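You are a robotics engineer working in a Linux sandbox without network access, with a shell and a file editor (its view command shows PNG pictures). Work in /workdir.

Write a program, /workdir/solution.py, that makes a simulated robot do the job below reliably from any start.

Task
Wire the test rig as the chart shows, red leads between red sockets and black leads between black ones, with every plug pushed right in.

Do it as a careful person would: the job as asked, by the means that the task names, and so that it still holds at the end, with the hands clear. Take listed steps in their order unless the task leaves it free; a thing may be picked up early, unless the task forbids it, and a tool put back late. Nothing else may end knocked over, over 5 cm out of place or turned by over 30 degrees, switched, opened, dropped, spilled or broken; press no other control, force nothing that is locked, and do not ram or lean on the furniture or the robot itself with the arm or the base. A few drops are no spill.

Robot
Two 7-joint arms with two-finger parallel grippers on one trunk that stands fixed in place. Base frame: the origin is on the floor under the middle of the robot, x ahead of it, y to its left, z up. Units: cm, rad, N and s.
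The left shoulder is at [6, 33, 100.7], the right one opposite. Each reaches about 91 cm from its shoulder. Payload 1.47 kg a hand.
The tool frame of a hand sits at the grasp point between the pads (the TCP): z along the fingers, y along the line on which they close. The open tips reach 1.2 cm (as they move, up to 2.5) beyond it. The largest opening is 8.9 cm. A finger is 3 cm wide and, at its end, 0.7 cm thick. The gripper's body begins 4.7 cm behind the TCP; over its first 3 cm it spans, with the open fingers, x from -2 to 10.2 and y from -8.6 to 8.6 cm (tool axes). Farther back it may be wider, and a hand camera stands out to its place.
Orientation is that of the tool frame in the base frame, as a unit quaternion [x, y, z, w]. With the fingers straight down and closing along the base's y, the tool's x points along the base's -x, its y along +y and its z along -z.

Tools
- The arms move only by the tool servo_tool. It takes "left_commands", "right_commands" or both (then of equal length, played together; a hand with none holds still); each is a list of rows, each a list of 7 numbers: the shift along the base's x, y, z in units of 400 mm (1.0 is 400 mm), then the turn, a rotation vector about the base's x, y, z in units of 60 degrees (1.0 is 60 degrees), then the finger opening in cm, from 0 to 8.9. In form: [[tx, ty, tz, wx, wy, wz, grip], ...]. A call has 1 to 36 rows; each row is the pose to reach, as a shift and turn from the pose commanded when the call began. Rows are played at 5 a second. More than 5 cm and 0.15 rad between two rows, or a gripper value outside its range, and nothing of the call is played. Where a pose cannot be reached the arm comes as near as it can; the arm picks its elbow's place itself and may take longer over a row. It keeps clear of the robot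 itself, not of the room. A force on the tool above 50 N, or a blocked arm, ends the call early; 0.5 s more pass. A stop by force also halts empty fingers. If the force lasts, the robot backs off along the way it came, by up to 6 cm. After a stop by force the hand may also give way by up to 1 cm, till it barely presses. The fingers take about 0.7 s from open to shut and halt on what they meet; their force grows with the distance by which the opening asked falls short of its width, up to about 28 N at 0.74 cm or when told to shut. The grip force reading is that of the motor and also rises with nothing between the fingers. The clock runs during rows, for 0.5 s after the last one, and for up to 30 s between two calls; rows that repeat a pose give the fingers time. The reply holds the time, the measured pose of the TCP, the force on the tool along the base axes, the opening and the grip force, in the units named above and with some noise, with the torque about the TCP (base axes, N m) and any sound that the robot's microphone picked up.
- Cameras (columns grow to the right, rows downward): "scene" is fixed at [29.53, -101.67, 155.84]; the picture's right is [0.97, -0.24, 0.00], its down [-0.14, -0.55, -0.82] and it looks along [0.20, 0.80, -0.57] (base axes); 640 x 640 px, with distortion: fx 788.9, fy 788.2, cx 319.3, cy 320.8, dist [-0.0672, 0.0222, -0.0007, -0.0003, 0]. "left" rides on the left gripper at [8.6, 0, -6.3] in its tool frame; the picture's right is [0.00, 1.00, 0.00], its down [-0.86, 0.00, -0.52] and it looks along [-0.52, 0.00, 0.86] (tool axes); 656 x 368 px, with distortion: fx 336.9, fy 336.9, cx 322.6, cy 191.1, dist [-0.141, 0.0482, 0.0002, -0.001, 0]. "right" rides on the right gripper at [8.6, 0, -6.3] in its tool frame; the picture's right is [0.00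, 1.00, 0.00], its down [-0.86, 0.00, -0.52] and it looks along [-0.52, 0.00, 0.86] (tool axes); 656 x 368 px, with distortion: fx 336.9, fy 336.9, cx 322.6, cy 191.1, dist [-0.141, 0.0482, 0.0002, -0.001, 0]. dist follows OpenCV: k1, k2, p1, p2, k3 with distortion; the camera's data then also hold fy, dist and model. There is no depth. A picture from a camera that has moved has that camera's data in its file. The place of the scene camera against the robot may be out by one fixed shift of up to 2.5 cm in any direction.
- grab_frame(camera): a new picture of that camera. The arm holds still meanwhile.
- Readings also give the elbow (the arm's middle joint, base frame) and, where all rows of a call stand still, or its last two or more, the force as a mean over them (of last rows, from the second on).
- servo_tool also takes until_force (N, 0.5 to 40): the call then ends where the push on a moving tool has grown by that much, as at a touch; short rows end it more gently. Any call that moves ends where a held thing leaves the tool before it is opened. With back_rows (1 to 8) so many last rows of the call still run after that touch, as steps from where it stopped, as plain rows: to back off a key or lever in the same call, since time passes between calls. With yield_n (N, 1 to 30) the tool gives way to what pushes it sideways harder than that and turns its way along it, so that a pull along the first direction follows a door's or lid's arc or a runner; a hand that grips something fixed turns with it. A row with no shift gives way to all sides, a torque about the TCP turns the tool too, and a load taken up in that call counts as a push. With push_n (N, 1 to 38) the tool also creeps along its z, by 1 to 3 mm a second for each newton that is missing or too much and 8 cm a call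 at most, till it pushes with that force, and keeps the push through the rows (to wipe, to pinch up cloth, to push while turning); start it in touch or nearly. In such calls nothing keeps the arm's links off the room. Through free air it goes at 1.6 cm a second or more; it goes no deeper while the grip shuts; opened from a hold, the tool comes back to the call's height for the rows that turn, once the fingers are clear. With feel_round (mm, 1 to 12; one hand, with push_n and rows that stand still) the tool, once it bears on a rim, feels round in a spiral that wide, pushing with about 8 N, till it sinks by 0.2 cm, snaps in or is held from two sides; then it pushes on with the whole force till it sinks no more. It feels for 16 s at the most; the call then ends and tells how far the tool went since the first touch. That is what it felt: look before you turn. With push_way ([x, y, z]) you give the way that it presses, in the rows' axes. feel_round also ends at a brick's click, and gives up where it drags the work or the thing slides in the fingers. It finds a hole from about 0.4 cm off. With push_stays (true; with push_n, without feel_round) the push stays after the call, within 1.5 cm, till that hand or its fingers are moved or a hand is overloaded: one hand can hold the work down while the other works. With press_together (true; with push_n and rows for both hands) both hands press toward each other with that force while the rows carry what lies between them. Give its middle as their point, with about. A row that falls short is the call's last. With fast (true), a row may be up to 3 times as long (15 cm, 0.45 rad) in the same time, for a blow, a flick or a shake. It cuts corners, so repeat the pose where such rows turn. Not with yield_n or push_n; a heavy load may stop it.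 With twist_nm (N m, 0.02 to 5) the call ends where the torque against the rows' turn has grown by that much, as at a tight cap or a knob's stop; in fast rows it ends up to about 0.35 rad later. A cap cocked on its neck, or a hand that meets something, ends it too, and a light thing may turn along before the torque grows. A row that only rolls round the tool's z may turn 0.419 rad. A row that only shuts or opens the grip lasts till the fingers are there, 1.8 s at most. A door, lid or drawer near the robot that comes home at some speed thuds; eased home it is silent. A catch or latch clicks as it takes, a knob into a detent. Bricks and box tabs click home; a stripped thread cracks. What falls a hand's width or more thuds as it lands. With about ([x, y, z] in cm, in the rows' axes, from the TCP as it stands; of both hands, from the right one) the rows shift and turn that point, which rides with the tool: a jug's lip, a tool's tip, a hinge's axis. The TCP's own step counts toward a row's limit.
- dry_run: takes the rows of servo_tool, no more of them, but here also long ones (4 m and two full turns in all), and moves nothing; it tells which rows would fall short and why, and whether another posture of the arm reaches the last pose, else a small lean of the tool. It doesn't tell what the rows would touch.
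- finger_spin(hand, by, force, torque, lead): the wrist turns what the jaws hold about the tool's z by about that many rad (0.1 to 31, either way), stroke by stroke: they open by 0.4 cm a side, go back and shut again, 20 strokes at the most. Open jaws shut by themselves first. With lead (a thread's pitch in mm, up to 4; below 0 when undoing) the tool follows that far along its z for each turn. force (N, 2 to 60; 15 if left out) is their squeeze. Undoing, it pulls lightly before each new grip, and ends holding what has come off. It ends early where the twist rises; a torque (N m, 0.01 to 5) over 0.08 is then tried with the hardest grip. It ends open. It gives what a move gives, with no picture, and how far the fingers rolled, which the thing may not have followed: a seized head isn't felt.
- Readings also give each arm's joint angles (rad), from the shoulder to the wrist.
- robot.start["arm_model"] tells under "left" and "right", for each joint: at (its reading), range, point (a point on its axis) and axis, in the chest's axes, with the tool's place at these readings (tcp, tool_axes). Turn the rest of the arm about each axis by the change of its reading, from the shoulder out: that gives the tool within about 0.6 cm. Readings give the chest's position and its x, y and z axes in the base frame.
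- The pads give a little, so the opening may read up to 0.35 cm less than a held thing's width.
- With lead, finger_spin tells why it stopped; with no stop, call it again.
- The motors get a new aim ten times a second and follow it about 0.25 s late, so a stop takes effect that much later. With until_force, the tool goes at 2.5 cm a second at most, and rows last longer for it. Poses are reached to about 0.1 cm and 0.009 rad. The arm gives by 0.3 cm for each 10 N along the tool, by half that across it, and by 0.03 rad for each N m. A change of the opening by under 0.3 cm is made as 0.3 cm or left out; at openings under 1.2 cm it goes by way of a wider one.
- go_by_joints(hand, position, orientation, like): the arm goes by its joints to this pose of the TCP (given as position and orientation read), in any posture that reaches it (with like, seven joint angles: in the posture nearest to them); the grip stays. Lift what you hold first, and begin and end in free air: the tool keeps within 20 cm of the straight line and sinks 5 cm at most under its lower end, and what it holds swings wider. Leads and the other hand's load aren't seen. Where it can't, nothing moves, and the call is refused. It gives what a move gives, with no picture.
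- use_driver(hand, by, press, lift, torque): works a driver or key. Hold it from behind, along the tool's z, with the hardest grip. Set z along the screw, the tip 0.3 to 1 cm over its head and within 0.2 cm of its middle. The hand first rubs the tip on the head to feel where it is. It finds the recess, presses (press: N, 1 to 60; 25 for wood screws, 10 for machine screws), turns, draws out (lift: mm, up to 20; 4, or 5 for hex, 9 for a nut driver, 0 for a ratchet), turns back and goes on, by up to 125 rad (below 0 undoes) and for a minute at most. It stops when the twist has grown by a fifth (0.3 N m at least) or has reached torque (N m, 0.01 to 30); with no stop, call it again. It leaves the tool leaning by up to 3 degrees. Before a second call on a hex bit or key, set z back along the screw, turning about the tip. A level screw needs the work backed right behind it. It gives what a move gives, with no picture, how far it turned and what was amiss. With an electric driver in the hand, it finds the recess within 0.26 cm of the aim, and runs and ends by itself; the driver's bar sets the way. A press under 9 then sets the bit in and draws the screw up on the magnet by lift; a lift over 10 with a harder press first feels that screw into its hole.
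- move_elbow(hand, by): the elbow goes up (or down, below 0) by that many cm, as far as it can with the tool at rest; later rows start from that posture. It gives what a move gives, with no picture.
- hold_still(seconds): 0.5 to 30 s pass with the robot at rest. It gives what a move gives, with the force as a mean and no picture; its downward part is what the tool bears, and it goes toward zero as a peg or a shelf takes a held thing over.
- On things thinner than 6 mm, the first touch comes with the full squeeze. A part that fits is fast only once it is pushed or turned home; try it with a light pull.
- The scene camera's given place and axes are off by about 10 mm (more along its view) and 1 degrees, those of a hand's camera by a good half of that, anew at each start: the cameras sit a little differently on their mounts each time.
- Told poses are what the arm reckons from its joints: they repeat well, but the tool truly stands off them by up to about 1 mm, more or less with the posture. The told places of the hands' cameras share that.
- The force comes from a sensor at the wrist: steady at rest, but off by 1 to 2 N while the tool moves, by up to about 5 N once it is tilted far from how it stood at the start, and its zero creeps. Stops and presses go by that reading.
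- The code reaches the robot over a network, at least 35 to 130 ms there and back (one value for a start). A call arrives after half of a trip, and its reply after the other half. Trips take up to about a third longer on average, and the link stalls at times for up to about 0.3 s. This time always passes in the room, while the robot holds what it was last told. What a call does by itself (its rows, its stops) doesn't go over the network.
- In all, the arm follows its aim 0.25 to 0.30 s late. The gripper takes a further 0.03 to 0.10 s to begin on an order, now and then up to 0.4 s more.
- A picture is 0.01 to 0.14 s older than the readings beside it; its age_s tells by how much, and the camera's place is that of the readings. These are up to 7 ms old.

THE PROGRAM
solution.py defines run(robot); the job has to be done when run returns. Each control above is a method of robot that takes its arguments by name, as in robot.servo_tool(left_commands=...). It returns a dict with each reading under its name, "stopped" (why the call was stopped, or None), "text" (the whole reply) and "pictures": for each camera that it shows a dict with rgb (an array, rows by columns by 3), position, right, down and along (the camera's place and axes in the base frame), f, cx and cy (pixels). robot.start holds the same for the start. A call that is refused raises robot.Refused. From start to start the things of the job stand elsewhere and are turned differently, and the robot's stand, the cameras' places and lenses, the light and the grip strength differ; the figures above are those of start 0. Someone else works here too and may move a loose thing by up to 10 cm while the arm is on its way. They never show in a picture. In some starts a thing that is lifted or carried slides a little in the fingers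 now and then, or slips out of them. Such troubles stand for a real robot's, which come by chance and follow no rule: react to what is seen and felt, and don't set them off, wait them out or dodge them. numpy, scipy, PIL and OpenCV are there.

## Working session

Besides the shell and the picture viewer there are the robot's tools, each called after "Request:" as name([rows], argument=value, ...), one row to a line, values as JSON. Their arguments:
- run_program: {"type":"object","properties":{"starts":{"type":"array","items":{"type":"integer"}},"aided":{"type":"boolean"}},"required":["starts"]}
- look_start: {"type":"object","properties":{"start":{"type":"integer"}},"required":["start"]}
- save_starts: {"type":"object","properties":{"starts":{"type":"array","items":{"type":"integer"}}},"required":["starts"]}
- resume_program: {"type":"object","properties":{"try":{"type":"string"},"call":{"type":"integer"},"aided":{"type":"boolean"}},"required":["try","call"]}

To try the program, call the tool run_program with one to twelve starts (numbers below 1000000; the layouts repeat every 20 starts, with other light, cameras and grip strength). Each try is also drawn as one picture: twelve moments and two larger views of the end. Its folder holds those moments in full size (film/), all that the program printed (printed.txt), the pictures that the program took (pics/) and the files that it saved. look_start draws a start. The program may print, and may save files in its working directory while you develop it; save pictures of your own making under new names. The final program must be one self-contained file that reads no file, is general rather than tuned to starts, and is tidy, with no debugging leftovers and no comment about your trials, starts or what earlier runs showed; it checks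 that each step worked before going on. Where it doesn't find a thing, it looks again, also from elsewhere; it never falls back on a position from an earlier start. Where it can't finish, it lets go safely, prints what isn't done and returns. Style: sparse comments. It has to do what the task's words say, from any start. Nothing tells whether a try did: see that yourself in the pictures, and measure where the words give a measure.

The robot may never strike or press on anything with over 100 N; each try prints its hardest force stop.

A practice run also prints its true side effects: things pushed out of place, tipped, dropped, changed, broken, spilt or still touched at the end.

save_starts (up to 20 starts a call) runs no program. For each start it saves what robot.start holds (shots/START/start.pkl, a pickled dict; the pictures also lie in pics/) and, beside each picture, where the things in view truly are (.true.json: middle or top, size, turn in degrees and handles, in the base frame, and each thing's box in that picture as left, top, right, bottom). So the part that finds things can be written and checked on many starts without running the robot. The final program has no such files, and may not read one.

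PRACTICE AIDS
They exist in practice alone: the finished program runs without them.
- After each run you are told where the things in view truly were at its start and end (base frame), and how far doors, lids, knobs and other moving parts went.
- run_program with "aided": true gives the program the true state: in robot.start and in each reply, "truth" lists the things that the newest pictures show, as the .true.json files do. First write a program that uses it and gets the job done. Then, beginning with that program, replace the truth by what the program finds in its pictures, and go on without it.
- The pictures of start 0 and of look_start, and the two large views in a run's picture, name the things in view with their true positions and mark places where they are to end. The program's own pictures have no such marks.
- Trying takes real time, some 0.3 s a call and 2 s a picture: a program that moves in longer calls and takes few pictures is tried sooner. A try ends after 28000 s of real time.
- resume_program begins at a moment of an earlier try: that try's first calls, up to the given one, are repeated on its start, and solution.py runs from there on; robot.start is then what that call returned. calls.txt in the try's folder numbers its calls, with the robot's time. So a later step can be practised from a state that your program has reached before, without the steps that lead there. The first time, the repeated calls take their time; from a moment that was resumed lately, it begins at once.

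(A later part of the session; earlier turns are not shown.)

```bash
cd /workdir && cat src/70_plan.py src/60_arm.py && cat dev/devwrap.py dev/build.sh dev/ev.sh dev/seg.sh
```

```text
# ---------------------------------------------------------------- planning

LOOK_HEIGHT, SHOULDER_ROOM = 11.0, 0.4
REACH = BARREL_L / 2 + PIN_L
WIDTHS = {"barrel": (1.05, 1.45), "ends": (2.2, 3.1), "cord": (0.1, 0.8)}


class Grasp:
    """A pinch on a plug's barrel, its ends or its cord. `centre` and `axis` of what is held are in the tool frame.

    `slack` is how far short of its pose the hand may stop and still take hold.
    """

    def __init__(self, kind, centre, axis, p, R, retreat, opening, slack):
        self.kind, self.p, self.R, self.retreat, self.opening, self.slack = kind, p, R, retreat, opening, slack
        self.centre, self.axis = (centre - p) @ R, axis @ R
        self.cost, self.trail = 0.0, 0.0

    @property
    def tip(self):
        return self.centre + REACH * self.axis

    def holds(self, width):
        return WIDTHS[self.kind][0] < width < WIDTHS[self.kind][1]

    def follow(self, plug):
        """Go along with the plug to its newly measured place."""
        change = turn(np.cross(self.R @ self.axis, plug.axis))
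        self.R, self.retreat = change @ self.R, change @ self.retreat
        self.p = plug.centre - self.R @ self.centre

    def settle(self, pose):
        """The fingers have closed at this pose and drawn the thing between them."""
        centre = self.p + self.R @ self.centre
        self.p, self.R = pose
        self.centre = (centre - self.p) @ self.R * [1, 0, 1]

    def contact(self):
        """The length of the barrel that lies between the pads."""
        line = self.centre + np.linspace(-0.5, 0.5, 28)[:, None] * BARREL_L * self.axis
        return BARREL_L * np.mean((np.abs(line[:, 0]) < FINGER_HALF) & (line[:, 2] < FINGER_TIP - 0.03))

    def tip_room(self, world):
        """How much farther the fingertips could go before they touch the bench or a unit."""
        tips = self.p + np.array([[x, side * (self.opening / 2 + y), FINGER_TIP] for x in (-1.5, 0, 1.5)
                                  for side in (-1, 1) for y in (0, 0.7)]) @ self.R.T
        depths = np.arange(-0.3, 1.0, 0.03)
        tips = tips - depths[:, None, None] * self.retreat
        free = np.minimum(world.bench_distance(tips), world.rig_distance(tips)).min(1) > 0
        return depths[-1 if free.all() else free.argmin()]

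    def over(self, place, yaw, height):
        """The tool pose that has the pin upright, its tip `height` over a place."""
        R = frame(-UP, heading(yaw)) @ frame(self.axis, UP).T
        return place + height * UP - R @ self.tip, R

    def sighting(self, place, yaw, height):
        """The pose with the pin upright and its tip `height` up the camera's line of sight to a place."""
        p, R = self.over(place, yaw, 0)
        ray = R @ (self.tip - CAMERA_PLACE)
        return p + ray * height / ray[2], R

    def hover(self, socket, yaw):
        return self.sighting(socket + 1.6 * heading(yaw), yaw, 3.0)

    def lying(self, place, yaw):
        """The tool pose that has the held thing level at a place, with the hand over it."""
        R = frame(heading(yaw), -UP) @ frame(self.axis, UP).T
        return place - R @ self.centre, R


def way_in(axis, roll):
    return turn(axis * roll) @ frame(axis, 1e-3 * AHEAD - UP)[:, 0]


def side_grasp(kind, centre, axis, roll, lean, opening, depth):
    """The hand leans toward the cord, the fingers just short of the barrel's shoulder and `depth` past its axis."""
    inward = way_in(axis, roll)
    R = frame(np.cos(lean) * inward + np.sin(lean) * axis, -axis)
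    along = BARREL_L / 2 - SHOULDER_ROOM - FINGER_TIP * np.sin(lean) - FINGER_HALF * np.cos(lean)
    inset = depth - FINGER_TIP * np.cos(lean) - FINGER_HALF * np.sin(lean)
    return Grasp(kind, centre, axis, centre + along * axis + inset * inward, R, -inward, opening, max(depth - 0.12, 0.2))


def end_grasp(plug, roll, side, offset):
    """The fingertips rest on the pin and the sleeve; this needs no room beside the plug."""
    inward = way_in(plug.axis, roll)
    R = frame(inward, side * np.cross(plug.axis, inward))
    p = plug.centre - (FINGER_TIP + SLEEVE_R) * inward + offset * R[:, 0]
    return Grasp("ends", plug.centre, plug.axis, p, R, -inward, 4.2, 0.25)


def hand_distance(points, opening):
    """From points in the tool frame to the hand."""
    folded = np.concatenate([points[..., :1], np.abs(points[..., 1:2]) - opening / 2, points[..., 2:]], -1)
    balls = hand_balls(opening)
    balls = balls[balls[:, 2] < -1]
    return np.min([box_distance(folded, (-FINGER_HALF, 0, -0.8), (FINGER_HALF, 0.7, FINGER_TIP)),
                   box_distance(folded, (-0.7, 0, -1.8), (0.7, 1.35, 1.8)),
                   (norm(points[..., None, :] - balls[:, :3]) - balls[:, 3]).min(-1)], 0)


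def hand_room(world, poses, opening):
    """The least room between the hand and fixed things, but for that under the fingertips."""
    balls = hand_balls(opening)
    centres = np.array([p + balls[:, :3] @ R.T for p, R in poses])
    surfaces = np.minimum(world.rig_distance(centres), world.bench_distance(centres)) + 0.6 * (balls[:, 2] > 1.5)
    return (np.minimum(surfaces, world.upright_distance(centres)) - balls[:, 3]).min()


def clutter_near(plug, plugs, bench, spot, reach=18):
    """Rows of (x, y, z, radius, harm) for the plugs and cords round a spot on a plug or its cord."""
    rows = [np.zeros((0, 5))]
    for other in plugs:
        if other is not plug or norm(spot - plug.centre) > 3:
            line = other.centre + np.outer([-2, -0.8, -0.4, 0, 0.4, 0.8, 1.8, 2.4, 2.8], other.axis)
            rows.append(np.c_[line, [0.3] + [BARREL_R] * 5 + [PIN_R] * 3, [3] + [5] * 5 + [3] * 3])
        if other.cord is not None and len(other.cord) > 1:
            cord = np.r_[other.cord, 0.5 * (other.cord[1:] + other.cord[:-1])]
            if other is plug or other.mate is plug:
                cord = cord[norm(cord - spot) > 2.8]
            low = np.abs(cord[:, 2] - bench) < 0.7
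            cord[low, 2] = bench + 0.2
            rows.append(np.c_[cord, np.full(len(cord), 0.2), np.where(low, 2.5, 1.2)])
    rows = np.concatenate(rows)
    return rows[norm(rows[:, :3] - spot) < reach]


def risk(world, grasp, clutter, failed):
    """What a grasp costs for the things near it and for failures at like poses; infinite if there is no room."""
    way = grasp.p + np.arange(0, 8, 1.3)[:, None] * grasp.retreat
    room = hand_room(world, [(p, grasp.R) for p in way], grasp.opening)
    if room < 0.15 or grasp.tip_room(world) < 0.03:
        return np.inf
    cost = 2.5 * max(0, 0.6 - room)
    cost += sum(2.0 / (1 + (norm(grasp.p - p) + 6 * norm(turn_between(R, grasp.R))) ** 2) for p, R in failed)
    if len(clutter):
        local, margin = (clutter[:, :3] - way[:, None]) @ grasp.R, 0.1 + 1.3 * clutter[:, 3]
        half = grasp.opening / 2
        touched = (margin - hand_distance(local, grasp.opening).min(0)) / 0.4
        caged = (margin - box_distance(local[0], (-1.5, -half, -4.7), (1.5, half, FINGER_TIP))) / 0.4
        cost += max((clutter[:, 4] * np.clip(touched, 0, 1)).max(),
                    (np.maximum(clutter[:, 4], 3.5) * np.clip(caged, 0, 1)).max())
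    return cost


def rolls_about(axis, lying):
    if lying:
        return np.array([0, 0.1, -0.1, 0.18, -0.18, 0.26, -0.26])
    return np.arange(-5, 7) * np.pi / 6 if abs(axis[2]) > 0.5 else np.arange(-4, 5) * 0.3


def cheapest(grasps):
    return sorted((grasp for grasp in grasps if np.isfinite(grasp.cost)), key=lambda grasp: grasp.cost)


def barrel_grasps(world, plug, plugs, failed, least_contact=1.0, leans=(0.18, 0.09, 0.02, 0.28, 0.4)):
    """Ways to take a plug by its barrel, the cheapest first."""
    clutter = clutter_near(plug, plugs, world.bench, plug.tail)
    lying = abs(plug.centre[2] - world.bench) < 1.3
    styles = [(4 * abs(lean - 0.18) + (2.0 if lying else 0.2) * abs(roll), roll, lean)
              for roll in rolls_about(plug.axis, lying) for lean in leans]
    options = []
    for base, roll, lean in sorted(styles):
        if options and base > options[0].cost + 1.0:
            break
        found = []
        for opening, depth in itertools.product((3.0, 2.4, 1.9), (0.8, 0.57, 0.45, 0.33, 0.22)):
            grasp = side_grasp("barrel", plug.centre, plug.axis, roll, lean, opening, depth)
            contact = grasp.contact()
            grasp.cost = base + 0.4 * (3 - opening) + 1.2 * max(0, 2 - contact) + 2.5 * max(0, 0.57 - depth)
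            if contact >= least_contact and all(other.cost > grasp.cost for other in found):
                grasp.cost += risk(world, grasp, clutter, failed)
                found.append(grasp)
        options = cheapest(options + cheapest(found)[:1])
    return options


def end_grasps(world, plug, plugs, failed):
    if abs(plug.axis[2]) > 0.3:
        return []
    clutter = clutter_near(plug, plugs, world.bench, plug.tail)
    options = []
    for roll, side, offset in itertools.product(np.arange(-4, 5) * 0.12, (1, -1), (0, 0.5, -0.5, 0.9, -0.9)):
        grasp = end_grasp(plug, roll, side, offset)
        grasp.cost = 0.7 + 0.8 * abs(roll) + 0.6 * abs(offset) + risk(world, grasp, clutter, failed)
        options.append(grasp)
    return cheapest(options)


def cord_grasps(world, plug, plugs, failed):
    """Ways to pinch the cord that leads from a plug, near its loose end."""
    options = []
    for i in range(3, 0 if plug.cord is None else len(plug.cord) - 2, 2):
        trail = CORD_LENGTH - i * CORD_STEP if plug.port else i * CORD_STEP
        if not 3 < trail < 26:
            continue
        spot, axis = plug.cord[i].copy(), unit(plug.cord[i + 2] - plug.cord[i - 2]) * (1 if plug.port else -1)
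        lying = abs(spot[2] - world.bench) < 0.8
        if lying:
            spot[2], axis = world.bench + 0.2, unit(axis * [1, 1, 0])
        clutter = clutter_near(plug, plugs, world.bench, spot)
        found = []
        for roll, sense in itertools.product([0] if lying else rolls_about(axis, False), (1, -1)):
            grasp = side_grasp("cord", spot, sense * axis, roll, 0, 2.0 if lying else 3.0, 0.14 if lying else 1.0)
            grasp.trail, grasp.axis = trail, sense * grasp.axis
            grasp.cost = 0.8 + 0.15 * trail + 1.5 * (1 - grasp.retreat[2]) + risk(world, grasp, clutter, failed)
            found.append(grasp)
        options += cheapest(found)[:2]
    return cheapest(options)


def carry_route(world, grasp, socket, yaw, swing, front):
    """Waypoints from the grasp to over a socket. They come from the front, which keeps the cord off the rig."""
    hover, R = grasp.hover(socket, yaw)
    high = socket[2] + (7 if grasp.p[0] < min(world.row, socket[0]) - 4 else 13)
    pin = grasp.R @ grasp.axis
    lifted = grasp.p + 3 * (-pin if pin[2] < -0.7 else grasp.retreat)
    raised, before = (np.r_[p[:2], max(high, lifted[2])] for p in (lifted, socket - front * heading(yaw)))
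    route = [(lifted, grasp.R), (raised, grasp.R)]
    if swing:
        route.append((0.6 * raised + 0.4 * before, turn(swing * UP) @ grasp.R))
    return route + [(before, turn(0.4 * turn_between(R, route[-1][1])) @ R), (hover + 1.5 * UP, R), (hover, R)]


def way_out(pose, yaw):
    """Waypoints off a seated plug: back, then fingers down so that no cord stays on them, then up."""
    p, R = pose
    back = p - 2.6 * heading(yaw) + 0.3 * UP
    dipped = turn(0.7 * np.cross(UP, heading(yaw))) @ R
    drawn = back + FINGER_TIP * (R - dipped)[:, 2] - 3.5 * heading(yaw) + 1.5 * UP
    return [(back, R), (drawn, dipped), (drawn - 3 * heading(yaw) + 12 * UP, dipped)]


Way = namedtuple("Way", "cost yaw route finish")


def ways_to_socket(world, grasp, key):
    """Ways to carry a held plug to a socket (route), put it in and leave it (finish), the cheapest first."""
    socket, ways = world.sockets[key], []
    for offset in (0, 0.25, -0.25, 0.42, -0.42, 0.6, -0.6, 0.8, -0.8, 1.05):
        yaw = world.unit_of(key).yaw + offset
        seated = grasp.over(socket, yaw, -PIN_L)
        finish = [seated] + way_out(seated, yaw)
        room = hand_room(world, interpolate([grasp.hover(socket, yaw)] + finish[:3], 0.7), RELEASE)
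        for swing, front in itertools.product((0, 1.5, -1.5), (13, 6)) if room > 0.1 else ():
            angle = norm(turn_between(turn(swing * UP) @ grasp.R, seated[1]))
            if angle < 2.6 and not (swing and angle > norm(turn_between(grasp.R, seated[1])) - 0.5):
                cost = 1.5 * offset ** 2 + 0.3 * abs(swing) + 3 * max(0, 0.35 - room) + 0.1 * (13 - front)
                ways.append(Way(cost, yaw, carry_route(world, grasp, socket, yaw, swing, front), finish))
    return sorted(ways, key=lambda way: way.cost)


def ways_to_bench(world, grasp, pose, clutter, anchor, aim):
    """Waypoints from a pose to where the held thing lies on open bench, the best first.

    `anchor` is the lead's seated plug, if it has one; `aim` is the place along the bench to head for, if any.
    """
    p, R = pose
    here, ways = p + R @ grasp.centre, []
    lying = here[2] < world.bench + 3 and here[0] > world.front - 4 and world.rig_distance(here) > 0.5
    high = p[2] + 1.5 if lying else max(p[2] + 2, world.bench + 15 + 0.3 * grasp.trail)
    places = here[1] + np.array([0, 4, -4, 9, -9]) if aim is None else aim + np.array([0, 3, -3, 7, -7, 12, -12])
    for back, y, yaw in itertools.product((8, 10, 12.5, 15, 18), places, np.arange(12) * np.pi / 6):
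        place = np.array([world.row - back, min(y, world.wall - 12), world.bench + BARREL_R])
        goal, turned = grasp.lying(place, yaw)
        body = place + np.outer([-1.5, 0, 1.5], heading(yaw))
        cost = max(0, 3 - norm(clutter[:, None, :3] - body).min(initial=9))
        cost += 0.6 * max(0, 7.5 + 0.6 * grasp.trail - world.rig_distance(place))
        cost += 0.5 * max(0, 30 - place[0]) + 0.6 * (1 - np.sin(yaw)) * (grasp.kind == "barrel")
        cost += 0.08 * norm(place - here) + (0 if aim is None else 0.2 * abs(y - aim))
        cost += (0.5 if grasp.kind == "barrel" else 1.5) * norm(turn_between(R, turned))
        cost += 2 * lying * (norm(place - here) + 5 * norm(turn_between(R, turned)) < 3)
        if anchor is not None:
            cost += 2 * max(0, norm(place - 2.5 * heading(yaw) - anchor.tail) - CORD_LENGTH + grasp.trail + 7)
        lifted = p + (high - p[2]) * (grasp.retreat if lying else UP)
        crossing = (np.r_[goal[:2], max(high, goal[2] + 1)], turned)
        if lying and world.rig_distance(np.linspace(here, place, 8)).min() < min(3, world.rig_distance(here) - 0.3):
            continue
        ways.append((cost, [(lifted, R), crossing, (goal + UP, turned)]))
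    return [route for _, route in sorted(ways, key=lambda way: way[0])]


def simulate(arm, starts, paths):
    """A cost for each start posture and tool path; infinite where the arm can't follow."""
    length = max(map(len, paths))
    padded = [path + path[-1:] * (length - len(path)) for path in paths]
    positions = np.array([[p for p, _ in path] for path in padded]).swapaxes(0, 1)
    rotations = np.array([[R for _, R in path] for path in padded]).swapaxes(0, 1)
< truncated lines 290-380 >
...(balls[:, bulky]) - BALL_RADII[bulky]
        return [part.min(1).reshape(Q.shape[:-1]) for part in (room[:, :LINKS], room[:, LINKS:], cords)]

    def comfort(self, Q):
        """A cost that grows near joint limits and obstacles."""
        return 6 * np.maximum(0.55 - self.kin.margin(Q), 0) + 0.35 * np.maximum(5 - self.clearance(Q)[0], 0)

    def postures(self, p, R, planning=False):
        """Clear postures that reach the pose."""
        Q, ok = self.kin.solve(np.r_[self.q[None], self.kin.seeds(p)], p, R)
        for bad in self.bad_postures:
            ok &= np.abs(Q - bad).max(1) > 0.4
        Q = Q[ok & (self.kin.margin(Q) > 0.15)]
        if not len(Q):
            return Q
        links, hand, _ = self.clearance(Q, planning)
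        elbow = self.kin.forward(Q)[2][:, 3]
        Q = Q[(links > 1.2) & (hand > 0.3) & (elbow[:, 2] > self.kin.shoulder[2] + 3)]
        return Q[[i for i in range(len(Q)) if not (np.abs(Q[:i] - Q[i]).max(1) < 0.25).any()]]

    def rows(self, poses):
        p0, R0 = self.pose
        rows, last = [], np.zeros(3)
        for p, R in poses:
            w = turn_between(R0, R)
            last = min((w, w - 2 * np.pi * unit(w)), key=lambda option: norm(option - last))
            rows.append([*map(float, np.r_[(p - p0) / 40, last / (np.pi / 3)]), self.grip])
        return {f"{self.hand}_commands": rows}

    def can_follow(self, waypoints):
        """Ask the controller whether it would reach all of a path."""
        for size in np.arange(1, 6, 0.5):
            poses = interpolate([self.pose] + waypoints, 5 * size, 0.2 * size)
            if len(poses) <= 36:
                break
        try:
            return "fall short" not in self.job.robot.dry_run(**self.rows(poses))["text"]
        except self.job.robot.Refused:
            return True

    def play(self, poses, grip=None, **options):
        """Go through the poses; the reason is returned if the move was stopped."""
        if grip is not None:
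            self.grip = float(grip)
        for first in range(0, len(poses), 36):
            some = poses[first:first + 36]
            try:
                reply = self.job.call("servo_tool", **self.rows(some), **options)
            except self.job.robot.Refused as refusal:
                return str(refusal)
            if reply["stopped"]:
                return reply["stopped"]
            if norm(some[-1][0] - self.pose[0]) > 1.5:
                return "the arm fell short"
        return None

    def move(self, p, R=None, grip=None, step=3.0, **options):
        goal = (np.array(p, float), self.pose[1] if R is None else R)
        return self.play(interpolate([self.pose, goal], step), grip, **options)

    def feel_through(self, waypoints, force=5.0):
        """Go through waypoints and stop at a touch. Legs are short, since the force's zero drifts with tilt."""
        for p, R in interpolate([self.pose] + list(waypoints), 40.0, 0.7):
            stopped = self.move(p, R, step=1.5, until_force=force)
            if stopped:
                return stopped
        return None

    def get_clear(self):
        """Raise the hand from among the plugs and cords, trying other ways out where it meets something."""
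        for attempt in range(8):
            p, R = self.pose
            rise = self.world.bench + 17 - self.kin.balls(self.q, self.grip)[0, LINKS:, 2].min()
            if rise < 1.5:
                return
            asides = [0 * UP, -3 * R[:, 2], -4 * AHEAD, 3 * R[:, 1], -3 * R[:, 1], -8 * AHEAD, 2 * R[:, 2]]
            routes = [[(p + aside, R), (p + aside + rise * UP, R)] for aside in asides]
            safe = [route for route in routes if self.end_of(interpolate([self.pose] + route)) is not None] or routes
            if self.feel_through(safe[attempt % len(safe)]):
                self.move(self.pose[0] + 2 * unit(p - self.pose[0]), until_force=5)

    def set_grip(self, grip):
        if grip != self.grip:
            self.play([self.pose], grip)

    def end_of(self, poses, hand_room=0.3):
        """The posture in which the tool path would end; None if it can't be followed safely."""
        path, ok = self.kin.follow(self.q[None], [p for p, _ in poses], [R for _, R in poses])
        path = np.r_[self.q[None], path[:, 0]]
        links, hand, cords = self.clearance(path)
        margin = self.kin.margin(path)
        if (ok[0] and margin.min() > min(0.12, margin[0] - 0.02) and links.min() > min(1.0, links[0] - 0.2)
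                and hand.min() > min(hand_room, hand[0] - 0.2) and cords.min() > min(0.5, cords[[0, -1]].min() - 1)):
            return path[-1]
        return None

    def joint_route(self, goal):
        """Joint waypoints to a posture that keep the hand well over the bench; None if none is found."""
        def rooms(Q):
            height = self.kin.balls(Q, self.grip)[:, LINKS:, 2] - self.world.bench
            return np.array([part.min() for part in self.clearance(Q)] + [height.min()])

        def clear(a, b):
            return (rooms(np.linspace(a, b, int(np.abs(b - a).max() / 0.08) + 2)) > need).all()

        ends = np.array([self.q, goal])
        need = np.minimum([1.5, 3.0, 1.5, 20.0], rooms(ends) - [0.3, 0.3, 0.5, 1.0])
        if clear(*ends):
            return ends
        random = np.random.default_rng(0)
        for spread in np.linspace(0.1, 0.8, 250):
            via = np.clip(ends.mean(0) + spread * random.normal(size=7), self.kin.low + 0.3, self.kin.high - 0.3)
            if (rooms(via[None]) > need).all() and clear(ends[0], via) and clear(via, ends[1]):
                return np.array([ends[0], via, ends[1]])
        return None

    def take_posture(self, goal):
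        route = self.joint_route(goal)
        if route is None:
            return False
        for a, b in zip(route[:-1], route[1:]):
            hops = int(np.ceil(np.max(np.abs(b - a) / [1.1, 0.8, 1.1, 0.8, 1.2, 1.0, 3.2])))
            for q in np.linspace(a, b, hops + 1)[1:]:
                p, R = (x[0] for x in self.kin.forward(q)[:2])
                try:
                    reply = self.job.call("go_by_joints", hand=self.hand, position=p.tolist(),
                                          orientation=Rotation.from_matrix(R).as_quat().tolist(), like=q.tolist())
                except self.job.robot.Refused:
                    return False
                if reply["stopped"]:
                    return False
        return True

    def go(self, poses):
        """Bring the empty hand to the handiest of some poses in free air; False if it reaches none."""
        lines = []
        for rank, (p, R) in enumerate(poses):
            angle = norm(turn_between(self.pose[1], R))
            if angle < 2.0:
                line = interpolate([self.pose, (p, R)], 4.0, 0.13)
                end = self.end_of(line, 2.5)
                if end is not None:
                    lines.append((self.comfort(end[None])[0] + 0.4 * angle + 0.12 * rank, line))
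        lines.sort(key=lambda option: option[0])
        if lines and lines[0][0] < 1.8:
            return self.play(lines[0][1]) is None
        found = [(rank, q) for rank, (p, R) in enumerate(poses) for q in self.postures(p, R)]
        if found:
            ranks, Q = map(np.array, zip(*found))
            cost = (self.comfort(Q) + 0.4 * norm(Q - self.q) + 0.12 * ranks
                    + 0.5 * np.abs(Q[:, 4]) + 0.3 * np.abs(Q[:, 2]))
            start = self.q
            if any(self.take_posture(q) for q in Q[np.argsort(cost)[:3]]):
                return True
            if np.abs(self.q - start).max() > 0.02:
                return False
        return bool(lines) and self.play(lines[0][1]) is None

    def look_from(self, eye, target, yaws=(0, 0.4, -0.4, 0.8, -0.8, 1.3, -1.3)):
        """A picture of `target` from `eye`, its top toward one of the yaws; None if out of reach."""
        eye = np.array(eye, float)
        along = unit(np.asarray(target, float) - eye)
        rotations = [frame(along, np.cross(along, heading(yaw))) @ CAMERA_AXES.T for yaw in yaws]
        return self.look() if self.go([(eye - R @ CAMERA_PLACE, R) for R in rotations]) else None

    def park(self):
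        """Hold the hand high over the shoulder, out of the other arm's way."""
        p = self.kin.shoulder + [38, -1 if self.hand == "left" else -8, 36]
        poses = [(p, turn(roll * ahead) @ frame(ahead, UP)) for ahead in [unit([1, 0, -0.6])] for roll in (0, 0.8, -0.8)]
        if norm(self.pose[0] - p) > 2 and self.go(poses):
            self.parked = self.q

# ---- development only
import time as _time, pickle as _pickle, sys as _sys, os as _os, glob as _glob
np.set_printoptions(precision=2, suppress=True, linewidth=220)
class _Log:
    def __init__(s, robot):
        s.r = robot; s.start = robot.start; s.Refused = robot.Refused; s.n = 0; s.t0 = _time.time()
    def __getattr__(s, name):
        f = getattr(s.r, name)
        def g(**k):
            try: r = f(**k)
            except s.Refused as e:
                print('  # refused', name, e); raise
            s.n += 1
            if name == 'dry_run':
                print(f'  #{s.n} dry', r['text'][-230:] if 'short' in r['text'] else 'ok'); return r
            h = k.get('hand') or k.get('camera') or ('left' if 'left_commands' in k else 'right')
            if name == 'grab_frame':
                fs = sorted(_glob.glob('pics/*.png'))
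                print(f'  #{s.n} look {h} {_os.path.basename(fs[-1]) if fs else ""}')
                _Log.pics += 1
            else:
                ex = {a: b for a, b in k.items() if not a.endswith('commands') and a not in ('hand', 'position', 'orientation', 'like', 'push_way')}
                print(f"  #{s.n} {name[:5]} {h} n{len(k.get(h + '_commands', []))} {ex or ''} t{r['time']} real{_time.time() - s.t0:.0f} p{r[h + '_position']} F{r[h + '_contact_force']} w{r[h + '_gripper_width']} q{np.array(r[h + '_joint angles'])}",
                      ('dq %.2f' % np.abs(np.array(k['like']) - r[h + '_joint angles']).max()) if 'like' in k else '', (r['stopped'] or '')[:110],
                      [l for l in r['text'].split('\n') if ':' not in l or l.split(':')[0].startswith(('sound', 'heard', 'feel'))] or '')
            return r
        return g
_Log.pics = 0
def _p(p): return 'None' if p is None else f'{p.colour[0]}{p.centre}{p.axis}{p.score:.2f}'
def _plan(p): return 'None' if p is None else f'{p.arm.hand} cost {p.cost:.2f} grasp {p.grasp.cost:.2f} {p.grasp.kind} retreat {p.grasp.retreat} axis {p.grasp.axis} centre {p.grasp.centre} open {p.grasp.opening}'
def _draw(v, plugs):
    im = v.rgb.copy()
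    P = lambda x: np.clip(v.project(np.array(x))[0], -2000, 2000).round().astype(np.int32)
    for k, p in enumerate(plugs):
        if p.cord is not None:
            uv = P(p.cord); uv = uv[uv[:, 0] > -900]
            for q in uv: cv2.circle(im, tuple(q), 1, (0, 255, 255) if p.colour == 'red' else (0, 255, 0), -1)
        a = P([p.centre - p.axis * 1.35, p.centre + p.axis * 1.35, p.tip])
        if (a > -900).all():
            cv2.line(im, tuple(a[0]), tuple(a[1]), (255, 255, 255), 1); cv2.circle(im, tuple(a[2]), 3, (0, 0, 255), 1)
    return im
_seen = [0]
def dev(what, *a):
    if what == 'survey':
        job = a[0]
        print('SURVEY', a[1:], job.world.bench, job.left.mount, job.right.mount)
        _pickle.dump(dict(sockets=dict(job.world.sockets), wall=job.world.wall, mounts={h: x.mount for h, x in job.arms.items()}), open('state.pkl', 'wb'))
    elif what == 'seen':
        job, views = a; _seen[0] += 1
        print('SEEN', _seen[0], 'views', len(views), 'bench %.2f' % job.world.bench)
        for L in job.leads.values():
            ends = L.open_ends() + L.loose
            for i, p in enumerate(ends):
                print('     ', i, p.port or '', _p(p), 'mate', ends.index(p.mate) if p.mate in ends else None, '%.1f' % p.surety, 'cord', None if p.cord is None else len(p.cord), 'gap %.1f' % job.world.rig_distance(p.centre), 'UNDER' if any(t.port is None for t in p.under) else '')
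        ims = [_draw(v, job.plugs()) for v in views[-8:]]
        if len(ims) % 2: ims.append(ims[0] * 0)
        cv2.imwrite(f'seen{_seen[0]:02d}.jpg', np.vstack([np.hstack(ims[i:i + 2]) for i in range(0, len(ims), 2)])[:, :, ::-1])
        _pickle.dump(dict(leads={c: (L.loose, L.seated) for c, L in job.leads.items()} and {c: [dict(centre=p.centre, axis=p.axis, port=p.port, score=p.score, cord=p.cord, id=id(p), mate=id(p.mate)) for p in L.loose + list(L.seated.values())] for c, L in job.leads.items()},
                          q={h: x.q for h, x in job.arms.items()}, parked={h: x.parked for h, x in job.arms.items()}, bench=job.world.bench, sockets=dict(job.world.sockets)), open(f'seen{_seen[0]:02d}.pkl', 'wb'))
    elif what == 'arch': print('ARCH', a[0].colour, a[0].port, [(e.port or _p(e), round(v[0], 2)) for e, v in a[2].items()], 'OK' if a[1] in a[2] else 'NOT FOLLOWED')
    elif what == 'near': print('NEAR', _p(a[0]), '->', _p(a[1]))
    elif what == 'plan': print('PLAN', a[1], _p(a[0]), _plan(a[2]))
    elif what == 'track':
        if a[1] > a[2] + 0.08: print('TRACK', list(a[0].local)[0][0], '%.2f %.2f' % a[1:3], a[3], '%.3f' % a[4], 'MOVED' if a[1] >= max(0.42, a[2] + 0.25) else '')
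    elif what == 'option': print('   option %.2f' % a[0], a[2], _p(a[1]), _plan(a[3])[:60])
    elif what == 'shift': print('SHIFT', _p(a[0]), _plan(a[1]))
    elif what == 'pushed': print('PUSHED %.2f' % a[1], a[2])
    elif what == 'touch': print('TOUCH', bool(a[0]), np.array(a[1:]))
    else: print(what.upper(), *[np.round(x, 2) if isinstance(x, (float, np.ndarray)) else x for x in a])
_run = run
def run(robot):
    out = _sys.stdout
    _sys.stdout = open('log.txt', 'w', buffering=1)
    try:
        _run(_Log(robot))
    finally:
        _sys.stdout = out
        L = open('log.txt').read().splitlines()
        print('snaps', sum(l.startswith('PUSHED') and 'True' in l for l in L), 'troubles', sum(l.startswith(('OUT-', 'LOW-', 'HIGH-')) for l in L), *[l for l in L if l.startswith('Not done')])
#!/bin/sh
cd /workdir; cat src/*.py dev/devwrap.py > solution.py; python3 -m py_compile solution.py && echo built
#!/bin/sh
# main events of a run: dev/ev.sh 013_start0
awk '/^  #[0-9]/{n=$1; if ($0 ~ /stopped|refused/ && $0 !~ /push_n/ && $0 !~ /until_force.: [34]}/) print substr($0,1,110); next} /^(PLAN|SHIFT)/{print n, substr($0,1,112); next} /^(OUT-|LOW-|HIGH-|The |Not done|SURVEY|LAY|TRACK.*MOVED|  # refused)/{print n, substr($0,1,120); next} /^SEEN/{printf "[%s seen %s] ", n, $2} /^PUSHED/{if ($3!="True") print n, $0}' runs/$1/log.txt
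#!/bin/sh
# dev/seg.sh run 'PLAN WOOFER r' from-pattern nlines : the log after the last such plan, from a pattern on
awk -v a="$2" -v b="$3" -v n="$4" 'index($0,a)==1{s=NR} {L[NR]=$0} END{for(i=s;i<=NR;i++) if (index(L[i],b)==1){for(j=i;j<i+n;j++) print L[j]; exit}}' runs/$1/log.txt | sed 's/ real[0-9]*//; s/ q\[[^]]*\]//; s/, .about.: \[[^]]*\]//; s/until_force/uf/'
```

```bash
cd /workdir && tail -n 45 src/70_plan.py; sed -n 1,62p src/60_arm.py
```

```text
def simulate(arm, starts, paths):
    """A cost for each start posture and tool path; infinite where the arm can't follow."""
    length = max(map(len, paths))
    padded = [path + path[-1:] * (length - len(path)) for path in paths]
    positions = np.array([[p for p, _ in path] for path in padded]).swapaxes(0, 1)
    rotations = np.array([[R for _, R in path] for path in padded]).swapaxes(0, 1)
    Q, ok = arm.kin.follow(np.array(starts), positions, rotations)
    margin = arm.kin.margin(Q).min(0)
    cost = np.full(len(paths), np.inf)
    ok &= margin > 0.06
    if ok.any():
        links, hand, cords = (room.min(0) for room in arm.clearance(Q[:, ok], planning=True))
        travel = np.abs(np.diff(Q[:, ok], axis=0)).sum((0, 2))
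        crossing = np.abs(positions[:, ok, 1] - arm.kin.shoulder[1]).max(0) - 45
        strain = (4 * np.maximum(0.45 - margin[ok], 0) + 10 * np.maximum(0.18 - margin[ok], 0) + 0.5 * np.maximum(4 - links, 0) + 0.06 * travel
                  + 0.15 * np.maximum(crossing, 0) + 0.4 * np.clip(0.5 - cords, 0, 3))
        cost[ok] = np.where((links > 0.5) & (hand > 0), strain, np.inf)
    return cost


Plan = namedtuple("Plan", "cost arm posture grasp")


def best_plan(arms, grasps, ways_of):
    """The best arm, posture and grasp; arms are (arm, cost), and ways_of(grasp) lists the ways on."""
    best = Plan(np.inf, None, None, None)
    for grasp in grasps:
        look, ways = (grasp.p + LOOK_HEIGHT * grasp.retreat, grasp.R), None
        for arm, extra in arms:
            base = grasp.cost + extra
            if best.cost < base + 1.2 or norm(grasp.p - arm.kin.shoulder) > 92:
                continue
            ways = ways_of(grasp) if ways is None else ways
            postures = arm.postures(*look, planning=True)[:10]
            for first in range(0, len(ways) if len(postures) else 0, 8):
                some = [way for way in ways[first:first + 8] if base + way.cost + 1.2 < best.cost]
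                if not some:
                    break
                paths = [interpolate([look, (grasp.p, grasp.R)] + way.route + way.finish, 5.0, 0.2) for way in some]
                cost = simulate(arm, np.repeat(postures, len(some), 0), paths * len(postures))
                cost += base + np.tile([way.cost for way in some], len(postures))
                if cost.min() < best.cost:
                    best = Plan(cost.min(), arm, postures[cost.argmin() // len(some)], grasp)
    return best if best.arm else None
# ---------------------------------------------------------------- moving

class Trouble(Exception):
    """A step that did not work; the job takes another look and tries again."""


class Missing(Trouble):
    """Something was not found; the next look is taken from elsewhere."""


class Arm:
    def __init__(self, job, hand):
        self.job, self.hand, self.world = job, hand, job.world
        start = job.robot.start
        self.kin = Kinematics(start["arm_model"][hand], np.array(start["chest position"], float))
        self.mount = np.zeros(6)
        self.grip = float(np.clip(self.read("gripper_width"), 0, WIDE))
        self.other, self.parked, self.mishaps, self.bad_postures = None, self.q, 0, []

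    def read(self, name):
        return np.array(self.job.readings[f"{self.hand}_{name}"], float)

    @property
    def q(self):
        return self.read("joint angles")

    @property
    def pose(self):
        return self.read("position"), Rotation.from_quat(self.read("orientation")).as_matrix()

    @property
    def width(self):
        return float(self.read("gripper_width"))

    def look(self):
        picture = self.job.call("grab_frame", camera=self.hand)["pictures"][self.hand]
        return View(picture, self.mount, self.hand, self.width)

    def clearance(self, Q, planning=False):
        """For each posture, the room left round the links, round the hand, and to standing cords.

        In planning, the other arm is taken to be parked and the fingers to be nearly shut.
        """
        balls = self.kin.balls(Q.reshape(-1, 7), RELEASE if planning else self.grip)
        over_bench = self.world.bench_distance(balls) + np.where(np.arange(len(BALL_RADII)) < LINKS, -1.5, 0.4)
        room = np.min([self.world.upright_distance(balls), self.world.rig_distance(balls), over_bench], 0)
        for arm, girth in ((self, 6.5), (self.other, 12.5 if self.hand == "right" else 7.5)):
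            post = segment_distance(balls[:, 8:], arm.kin.shoulder - 30 * UP, arm.kin.shoulder + 3 * UP)
            room[:, 8:] = np.minimum(room[:, 8:], post - girth)
        theirs = cKDTree(self.other.kin.balls(self.other.parked if planning else self.other.q, WIDE)[0, :LINKS + 5])
        room = np.minimum(room, theirs.query(balls, distance_upper_bound=30)[0] - 7.5) - BALL_RADII
        bulky = slice(9, LINKS + len(BODY_BALLS) + 4)
        cords = self.world.cord_distance(balls[:, bulky]) - BALL_RADII[bulky]
        return [part.min(1).reshape(Q.shape[:-1]) for part in (room[:, :LINKS], room[:, LINKS:], cords)]

    def comfort(self, Q):
        """A cost that grows near joint limits and obstacles."""
        return 6 * np.maximum(0.55 - self.kin.margin(Q), 0) + 0.35 * np.maximum(5 - self.clearance(Q)[0], 0)

    def postures(self, p, R, planning=False):
        """Clear postures that reach the pose."""
        Q, ok = self.kin.solve(np.r_[self.q[None], self.kin.seeds(p)], p, R)
```

```bash
cd /workdir && cat src/10_geometry.py src/50_world.py
```

```text
import itertools
from collections import namedtuple

import cv2
import numpy as np
from scipy import ndimage
from scipy.optimize import least_squares
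from scipy.spatial import cKDTree
from scipy.spatial.transform import Rotation

HANDS = ("left", "right")
COLOURS = ("red", "black")
PORTS = ("OUT", "IN", "LOW", "HIGH", "WOOFER", "TWEETER")
CHART = (("OUT", "IN"), ("LOW", "WOOFER"), ("HIGH", "TWEETER"))
PARTNER = {**dict(CHART), **{b: a for a, b in CHART}}

BARREL_R, BARREL_L, PIN_R, PIN_L, SLEEVE_R, SLEEVE_L = 0.65, 2.8, 0.2, 1.6, 0.3, 1.1
SOCKET_R, PAIR_GAP = 0.9, 3.4
FINGER_TIP, FINGER_HALF, WIDE, RELEASE = 2.52, 1.5, 8.9, 1.9

AHEAD, LEFT, UP = np.eye(3)
CAMERA_PLACE = np.array([8.6, 0.0, -6.3])
CAMERA_AXES = np.array([[0.0, -0.8557, -0.5175], [1.0, 0.0, 0.0], [0.0, -0.5175, 0.8557]])


# ---------------------------------------------------------------- geometry

def norm(v):
    return np.linalg.norm(v, axis=-1)


def unit(v):
    v = np.asarray(v, float)
    return v / np.maximum(norm(v), 1e-9)[..., None]


def heading(yaw):
    return np.array([np.cos(yaw), np.sin(yaw), 0.0])


def turn(rotvec):
    return Rotation.from_rotvec(rotvec).as_matrix()


def turn_between(R0, R1):
    """The rotation vector that takes R0 to R1."""
    M = R1 @ np.swapaxes(R0, -1, -2)
    sine = 0.5 * np.stack([M[..., 2, 1] - M[..., 1, 2], M[..., 0, 2] - M[..., 2, 0], M[..., 1, 0] - M[..., 0, 1]], -1)
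    angle = np.arctan2(norm(sine), 0.5 * (np.trace(M, axis1=-2, axis2=-1) - 1))
    if np.any(angle > 3.1):
        return Rotation.from_matrix(M).as_rotvec()
    return sine / np.sinc(angle / np.pi)[..., None]


def frame(z, x):
    z = unit(z)
    x = unit(x - z * np.dot(x, z))
    return np.column_stack([x, np.cross(z, x), z])


def across(axis):
    """Two unit vectors square to each axis."""
    helper = np.where(np.abs(axis[..., 2:]) < 0.9, UP, AHEAD)
    u = unit(np.cross(axis, helper))
    return u, np.cross(axis, u)


def box_distance(points, low, high):
    d = np.maximum(np.asarray(low) - points, points - np.asarray(high))
    return norm(np.maximum(d, 0)) + np.minimum(d.max(-1), 0)


def segment_distance(points, a, b):
    t = np.clip((points - a) @ (b - a) / max(np.dot(b - a, b - a), 1e-9), 0, 1)
    return norm(points - a - t[..., None] * (b - a))


def interpolate(poses, step=3.0, turn_step=0.1):
    """Evenly spaced poses along a chain of (position, rotation), without the first."""
    out = []
    for (p0, R0), (p1, R1) in zip(poses[:-1], poses[1:]):
        w = turn_between(R0, R1)
        n = int(max(1, np.ceil(norm(p1 - p0) / step), np.ceil(norm(w) / turn_step)))
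        f = np.arange(1, n + 1)[:, None] / n
        out += zip(p0 + f * (p1 - p0), turn(f * w) @ R0)
    return out


# ---------------------------------------------------------------- the rig and the room

# Each unit: its ports, its top's extent about them (back, front, left, right) and its height.
UNITS = ((PORTS[:1], (10.6, 3.4, 14.3, 5.5), 6.3),
         (PORTS[1:4], (8.6, 3.4, 13.3, 13.5), 5.8),
         (PORTS[4:], (13.6, 3.4, 13.3, 14.6), 7.8))
NOMINAL_BENCH = 74.0


class Unit:
    """One box of the rig. Its frame lies in its top, amid its sockets."""
    CELL, MARGIN = 0.15, 80

    def __init__(self, ports, extent, height, sockets):
        keys = list(itertools.product(ports, COLOURS))
        places = np.array([sockets[key] for key in keys])
        back, front, left, right = extent
        self.low, self.high = np.array([-front, -right, -height]), np.array([back, left, 0.0])
        side = places[0] - places[-1]
        self.put(places.mean(0), np.arctan2(-side[0], side[1]))
        self.local = dict(zip(keys, (places - self.middle) @ self.axes * [1, 1, 0]))
        self.pattern = None

    def put(self, middle, yaw):
        self.middle, self.yaw, self.axes = middle, yaw, turn(yaw * UP)

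    def sockets(self):
        return {key: self.middle + self.axes @ place for key, place in self.local.items()}

    def top_view(self, views):
        """The fine detail in the plane of the top, seen from straight above."""
        rim = self.CELL * self.MARGIN
        grid = level_grid(self.low[0] - rim, self.high[0] + rim, self.low[1] - rim, self.high[1] + rim, 0, self.CELL)
        points = self.middle + grid @ self.axes.T
        total, weight = np.zeros((2,) + grid.shape[:2], np.float32)
        for view in views:
            seen = (view.sample(view.free, points) > 0.99).astype(np.float32)
            level = np.log(view.sample(view.rgb[..., 1].astype(np.float32), points) + 20)
            around = cv2.GaussianBlur(level * seen, (0, 0), 4) / (cv2.GaussianBlur(seen, (0, 0), 4) + 1e-4)
            seen *= (30 / np.maximum(norm(points - view.p), 20)) ** 4
            total += seen * np.clip(cv2.GaussianBlur(level, (0, 0), 0.7) - around, -0.4, 0.4)
            weight += seen
        return total / (weight + 0.05)

    def learn(self, views):
        self.pattern = self.top_view(views)[self.MARGIN:-self.MARGIN, self.MARGIN:-self.MARGIN].copy()

    def track(self, views):
        """Find the top's print again; True if the unit has moved."""
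        image, m = self.top_view(views), self.MARGIN
        image += np.random.default_rng(0).normal(0, 0.01, image.shape).astype(np.float32)
        pivot = tuple(float(m - self.low[k] / self.CELL) for k in (1, 0))

        def match(angle):
            turned = cv2.warpAffine(image, cv2.getRotationMatrix2D(pivot, -np.degrees(angle), 1), image.shape[::-1])
            return cv2.matchTemplate(turned, self.pattern, cv2.TM_CCOEFF_NORMED)

        angle = max(np.arange(-0.54, 0.55, 0.03), key=lambda a: match(a).max())
        angle = max(angle + np.arange(-0.024, 0.025, 0.006), key=lambda a: match(a).max())
        scores, here = match(angle), match(0)[m - 1:m + 2, m - 1:m + 2].max()
        shift = np.r_[np.array(np.unravel_index(scores.argmax(), scores.shape)) - m, 0] * self.CELL
        dev("track", self, scores.max(), here, shift, angle)
        if scores.max() < max(0.42, here + 0.25):
            return False
        self.put(self.middle + turn((self.yaw + angle) * UP) @ shift, self.yaw + angle)
        return True


class World:
    def __init__(self):
        self.bench, self.wall, self.row = NOMINAL_BENCH, 200.0, 55.0
        self.chart_x, self.front = 200.0, 0.0
        self.units, self.sockets, self.filled = [], {}, set()
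        self.arches = np.zeros((0, 3))

    def set_rig(self, sockets, views):
        self.units = [Unit(*shape, sockets) for shape in UNITS]
        for box in self.units:
            box.learn(views)
            self.sockets.update(box.sockets())
        self.bench = float(np.mean([box.middle[2] + box.low[2] for box in self.units]))
        self.row = self.units[1].middle[0]
        self.chart_x, self.front = self.row + 12, self.row - 21

    def track(self, views, units):
        """Follow those of the units that have moved; True if there are any."""
        moved = [box for box in units if box.track(views)]
        for box in moved:
            self.sockets.update(box.sockets())
        return bool(moved)

    def unit_of(self, key):
        return next(box for box in self.units if key in box.local)

    @property
    def plugged(self):
        return [self.sockets[key] for key in sorted(self.filled)]

    def rig_distance(self, points):
        d = np.full(points.shape[:-1], 99.0)
        for box in self.units:
            d = np.minimum(d, box_distance((points - box.middle) @ box.axes, box.low, box.high))
        return d

    def bench_distance(self, points):
        return np.maximum(points[..., 2] - self.bench, self.row - 27 - points[..., 0])

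    def upright_distance(self, points):
        """To the wall, the chart, the robot's mast and the seated plugs."""
        x, y, z = points[..., 0], points[..., 1], points[..., 2]
        chart = np.maximum(0.9 * (self.chart_x - x) + 0.4 * (z - self.bench), z - self.bench - 32)
        d = np.minimum(np.minimum(self.wall - y, np.hypot(x + 9, y) - 4), chart)
        for place in self.plugged:
            d = np.minimum(d, segment_distance(points, place, place + 4 * UP) - BARREL_R)
        return d

    def cord_distance(self, points):
        """To the cords that stand up from the sockets."""
        rising = [place + z * UP for place in self.plugged for z in (4, 7)]
        if not rising:
            return np.full(points.shape[:-1], 20.0)
        return np.minimum(cKDTree(np.r_[self.arches, rising]).query(points, distance_upper_bound=20)[0], 20)

    def dark_sides(self, view):
        """The pixels that show the black sides of the amplifier and the crossover."""
        mask = np.zeros(view.rgb.shape[:2], np.uint8)
        steps = np.linspace(0, 1, 12)[:, None]
        for box in self.units[:2]:
            (x0, y0, z0), (x1, y1, _) = box.low, box.high
            rim = box.middle + np.array([[x0, y0, 0], [x0, y1, 0], [x1, y1, 0], [x1, y0, 0]]) @ box.axes.T
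            for a, b in zip(rim, np.roll(rim, -1, 0)):
                if np.dot(np.cross(UP, b - a), view.p - a) > -3:
                    top = a + steps * (b - a)
                    uv = view.project(np.array([top, top + z0 * UP]))[0]
                    for i in range(len(steps) - 1):
                        quad = np.r_[uv[0, i:i + 2], uv[1, i:i + 2][::-1]]
                        if quad.min() > -900:
                            cv2.fillPoly(mask, [quad.round().astype(np.int32)], 1)
        return mask

    def hidden(self, eye, points):
        """Whether a unit stands between the eye and each point."""
        out = np.zeros(points.shape[:-1], bool)
        for box in self.units:
            o, d = (eye - box.middle) @ box.axes, (points - eye) @ box.axes
            d = np.where(np.abs(d) < 1e-6, 1e-6, d)
            t0, t1 = (box.low - o) / d, (box.high - 0.25 - o) / d
            enter = np.minimum(t0, t1).max(-1)
            out |= (enter < np.maximum(t0, t1).min(-1)) & (enter > 0) & (enter < 1)
        return out


def find_wall(views, world):
    """Where the bench's wood gives way to the wall at its left end."""
    out = world.sockets["OUT", "red"]
    cell, start = 0.25, out[1] + 8
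    grid = level_grid(out[0] - 21, out[0] - 7, start, start + 24, world.bench, cell)
    edges = []
    for view in views:
        seen = view.sample(view.free, grid) > 0.99
        rgb = view.sample(view.rgb, grid).astype(float) + 8
        warmth = np.ma.median(np.ma.array(np.log(rgb[..., 0] / rgb[..., 2]), mask=~seen), 0).filled(0)
        steps = [(np.median(warmth[i - 10:i]) - np.median(warmth[i:i + 10]) + warmth[i - 1] - warmth[i + 1])
                 * (seen[:, i - 10:i + 10].mean(0).min() > 0.4) for i in range(10, len(warmth) - 10)]
        if max(steps) > 0.15:
            edges.append(start + cell * (10 + int(np.argmax(steps))))
    return float(np.median(edges)) if edges else None
```

```bash
cd /workdir && sh dev/seg.sh 016_start103 "PLAN IN b" "PLAN" 60 | cut -c1-230
```

```text
PLAN IN b[52.79 47.42 74.7 ][ 0.22  0.98 -0.01]0.81 left cost 4.25 grasp 1.56 barrel retreat [0.   0.01 1.  ] axis [-0.96  0.    0.28] centre [-0.47 -0.    2.49] open 1.9
  #625 servo left n1  t1457.9 p[38.67, -7.23, 100.66] F[0.1, 0.2, 0.0] w1.89   
  #626 go_by left n0  t1459.7 p[52.54, -5.48, 119.88] F[0.1, 0.4, -0.1] w1.89 dq 0.02  
  #627 go_by left n0  t1461.3 p[59.95, -0.1, 120.36] F[0.1, 0.1, 0.1] w1.89 dq 0.08  
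  #628 go_by left n0  t1463.9 p[65.06, 18.73, 102.89] F[0.2, 0.4, 0.0] w1.89 dq 0.04  
  #629 go_by left n0  t1465.7 p[52.56, 46.36, 88.05] F[-0.1, 0.3, -0.2] w1.89 dq 0.12  
  #630 look left 684_left.png
  #631 servo left n3 {'uf': 4} t1470.2 p[52.55, 46.44, 80.43] F[0.0, 0.4, -0.3] w1.89   
  #632 look left 686_left.png
NEAR b[52.79 47.42 74.7 ][ 0.22  0.98 -0.01]0.81 -> b[52.81 47.34 74.79][0.23 0.97 0.01]0.66
  #633 servo left n8 {'uf': 3} t1474.1 p[52.59, 46.31, 76.86] F[0.1, 0.5, 0.4] w1.89  stopped in row 8 (left hand): the force on the tool changed by as much as was asked; the commanded pose now li 
TOUCH True [-0.14  0.09  1.  ]
  #634 servo left n1  t1474.9 p[52.6, 46.29, 76.95] F[0.1, 0.6, -0.2] w1.89   
  #635 servo left n1  t1475.8 p[52.59, 46.29, 76.95] F[0.1, 0.4, 0.1] w1.28   
WAY 3.5 0.53 5
  #636 dry ok
  #637 servo left n2 {'uf': 5.0} t1478.0 p[52.6, 46.29, 79.93] F[-0.2, 0.7, -0.6] w1.28   
  #638 servo left n5 {'uf': 5.0} t1481.3 p[52.59, 46.32, 86.89] F[0.0, 0.5, -0.4] w1.28   
  #639 servo left n7 {'uf': 5.0} t1485.9 p[53.22, 36.38, 86.89] F[0.1, 0.6, -0.3] w1.28   
  #640 servo left n7 {'uf': 5.0} t1490.5 p[53.88, 26.55, 86.85] F[0.0, 0.5, -0.3] w1.28   
  #641 servo left n7 {'uf': 5.0} t1495.1 p[54.58, 16.5, 86.85] F[0.2, 0.4, -0.4] w1.28   
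  #642 servo left n6 {'uf': 5.0} t1496.9 p[56.37, 17.53, 87.74] F[0.0, 0.1, 0.0] w1.28   
  #643 servo left n6 {'uf': 5.0} t1498.7 p[58.17, 18.67, 88.44] F[0.1, 0.4, -0.6] w1.24   
  #644 servo left n1 {'uf': 5.0} t1499.8 p[58.07, 18.72, 87.06] F[0.1, 0.2, -0.6] w1.24   
  #645 look left 699_left.png
HELD [ 0.21 -0.12  0.21] [-0.96  0.    0.3 ] 0.02 [0.83 0.63 0.56] [ 0.05 -0.02  0.  ] 0.86
  #646 servo left n1 {'uf': 5.0} t1501.2 p[57.97, 18.33, 86.93] F[0.1, 0.6, -0.4] w1.24   
  #647 look left 701_left.png
HELD [0.02 0.   0.05] [-0.96  0.    0.29] 0.01 [0.84 0.61 0.56] [ 0.02 -0.02  0.  ] 0.95
  #648 servo left n19 {'uf': 4} t1505.5 p[57.72, 18.2, 83.4] F[0.1, 0.4, 1.2] w1.24  stopped in row 13 (left hand): the force on the tool changed by as much as was asked; the commanded pose now l 
FIRST [ 0.06  0.   -0.47]
  #649 servo left n8 {'push_n': 25, 'feel_round': 4} t1509.0 p[57.72, 18.24, 82.13] F[0.6, -0.3, 2.8] w1.24  stopped in row 8 (left hand): it sank and bears again, or is held from two sides; the commanded pose is now th ['heard: s
PUSHED 1.74 True
  #650 servo left n1  t1509.9 p[57.72, 18.26, 82.02] F[0.4, 0.3, -0.1] w1.92   
  #651 servo left n2 {'uf': 4} t1511.6 p[55.55, 16.94, 82.3] F[0.3, 0.6, -0.4] w1.92   
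  #652 servo left n7 {'uf': 4} t1513.7 p[53.31, 15.65, 85.31] F[0.1, 0.4, -0.1] w1.92   
  #653 servo left n9 {'uf': 4} t1519.2 p[50.71, 14.13, 97.23] F[0.0, 0.5, -0.2] w1.92   
  #654 servo left n1  t1520.6 p[50.72, 14.15, 97.23] F[-0.1, 0.6, -0.2] w8.87   
  #655 servo left n7  t1522.9 p[42.14, 14.45, 101.02] F[0.0, 0.5, -0.4] w8.87   
  #656 look left 710_left.png
  #657 servo left n8  t1525.4 p[51.11, 16.73, 102.02] F[-0.3, 0.3, -0.4] w8.87   
  #658 look left 712_left.png
  #659 servo left n7  t1527.8 p[53.69, 31.02, 101.88] F[-0.1, 0.7, 0.0] w8.87   
  #660 look left 714_left.png
  #661 go_by left n0  t1530.3 p[54.53, 28.11, 104.4] F[0.2, 0.3, -0.4] w8.87 dq 0.01  
  #662 go_by left n0  t1531.9 p[41.55, 31.07, 101.54] F[0.0, 0.6, 0.0] w8.87 dq 0.00  
  #663 look left 717_left.png
SEEN 21 views 4 bench 74.08
      0 IN b[59.74 19.61 81.28][-0. -0. -1.]0.81 mate 1 6.0 cord 52 gap 1.4 UNDER
      1  b[51.26 33.18 74.66][-0.25  0.97  0.02]0.88 mate 0 6.0 cord 52 gap 9.0 
   option 0.00 OUT b[51.26 33.18 74.66][-0.25  0.97  0.02]0.88 left cost 4.75 grasp 2.09 barrel retreat [ 0.   -0.02  1.  ]
SHIFT b[51.26 33.18 74.66][-0.25  0.97  0.02]0.88 left cost 0.71 grasp 0.66 barrel retreat [ 0.   -0.02  1.  ] axis [-1.   -0.    0.09] centre [-0.52  0.    2.25] open 3.0
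  #664 servo left n1  t1547.6 p[41.57, 31.07, 101.54] F[0.0, 0.5, -0.6] w2.96   
  #665 go_by left n0  t1549.9 p[47.09, 29.51, 97.67] F[0.0, 0.6, -0.2] w2.96 dq 0.01  
  #666 go_by left n0  t1552.2 p[51.51, 32.2, 87.83] F[-0.3, 0.9, -0.2] w2.96 dq 0.01  
  #667 look left 722_left.png
  #668 servo left n3 {'uf': 4} t1555.9 p[51.44, 32.37, 80.36] F[-0.1, 0.5, 0.2] w2.96   
  #669 look left 724_left.png
NEAR b[51.26 33.18 74.66][-0.25  0.97  0.02]0.88 -> b[51.34 33.09 74.97][-0.25  0.97 -0.01]0.75
  #670 servo left n8 {'uf': 3} t1559.6 p[51.53, 32.55, 76.63] F[-0.1, 0.6, -0.2] w2.96  stopped in row 8 (left hand): the force on the tool changed by as much as was asked; the commanded pose now li 
```

```bash
cd /workdir && ls runs/016_start103 runs/016_start103/film | head -60; cat runs/016_start103/printed.txt | tail -30 | cut -c1-400
```

```text
runs/016_start103:
calls.txt
film
film.png
log.txt
pics
printed.txt
seen01.jpg
seen01.pkl
seen02.jpg
seen02.pkl
seen03.jpg
seen03.pkl
seen04.jpg
seen04.pkl
seen05.jpg
seen05.pkl
seen06.jpg
seen06.pkl
seen07.jpg
seen07.pkl
seen08.jpg
seen08.pkl
seen09.jpg
seen09.pkl
seen10.jpg
seen10.pkl
seen11.jpg
seen11.pkl
seen12.jpg
seen12.pkl
seen13.jpg
seen13.pkl
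seen14.jpg
seen14.pkl
seen15.jpg
seen15.pkl
seen16.jpg
seen16.pkl
seen17.jpg
seen17.pkl
seen18.jpg
seen18.pkl
seen19.jpg
seen19.pkl
seen20.jpg
seen20.pkl
seen21.jpg
seen21.pkl
seen22.jpg
seen22.pkl
seen23.jpg
seen23.pkl
seen24.jpg
seen24.pkl
seen25.jpg
seen25.pkl
solution.py
state.pkl

snaps 12 troubles 7
```

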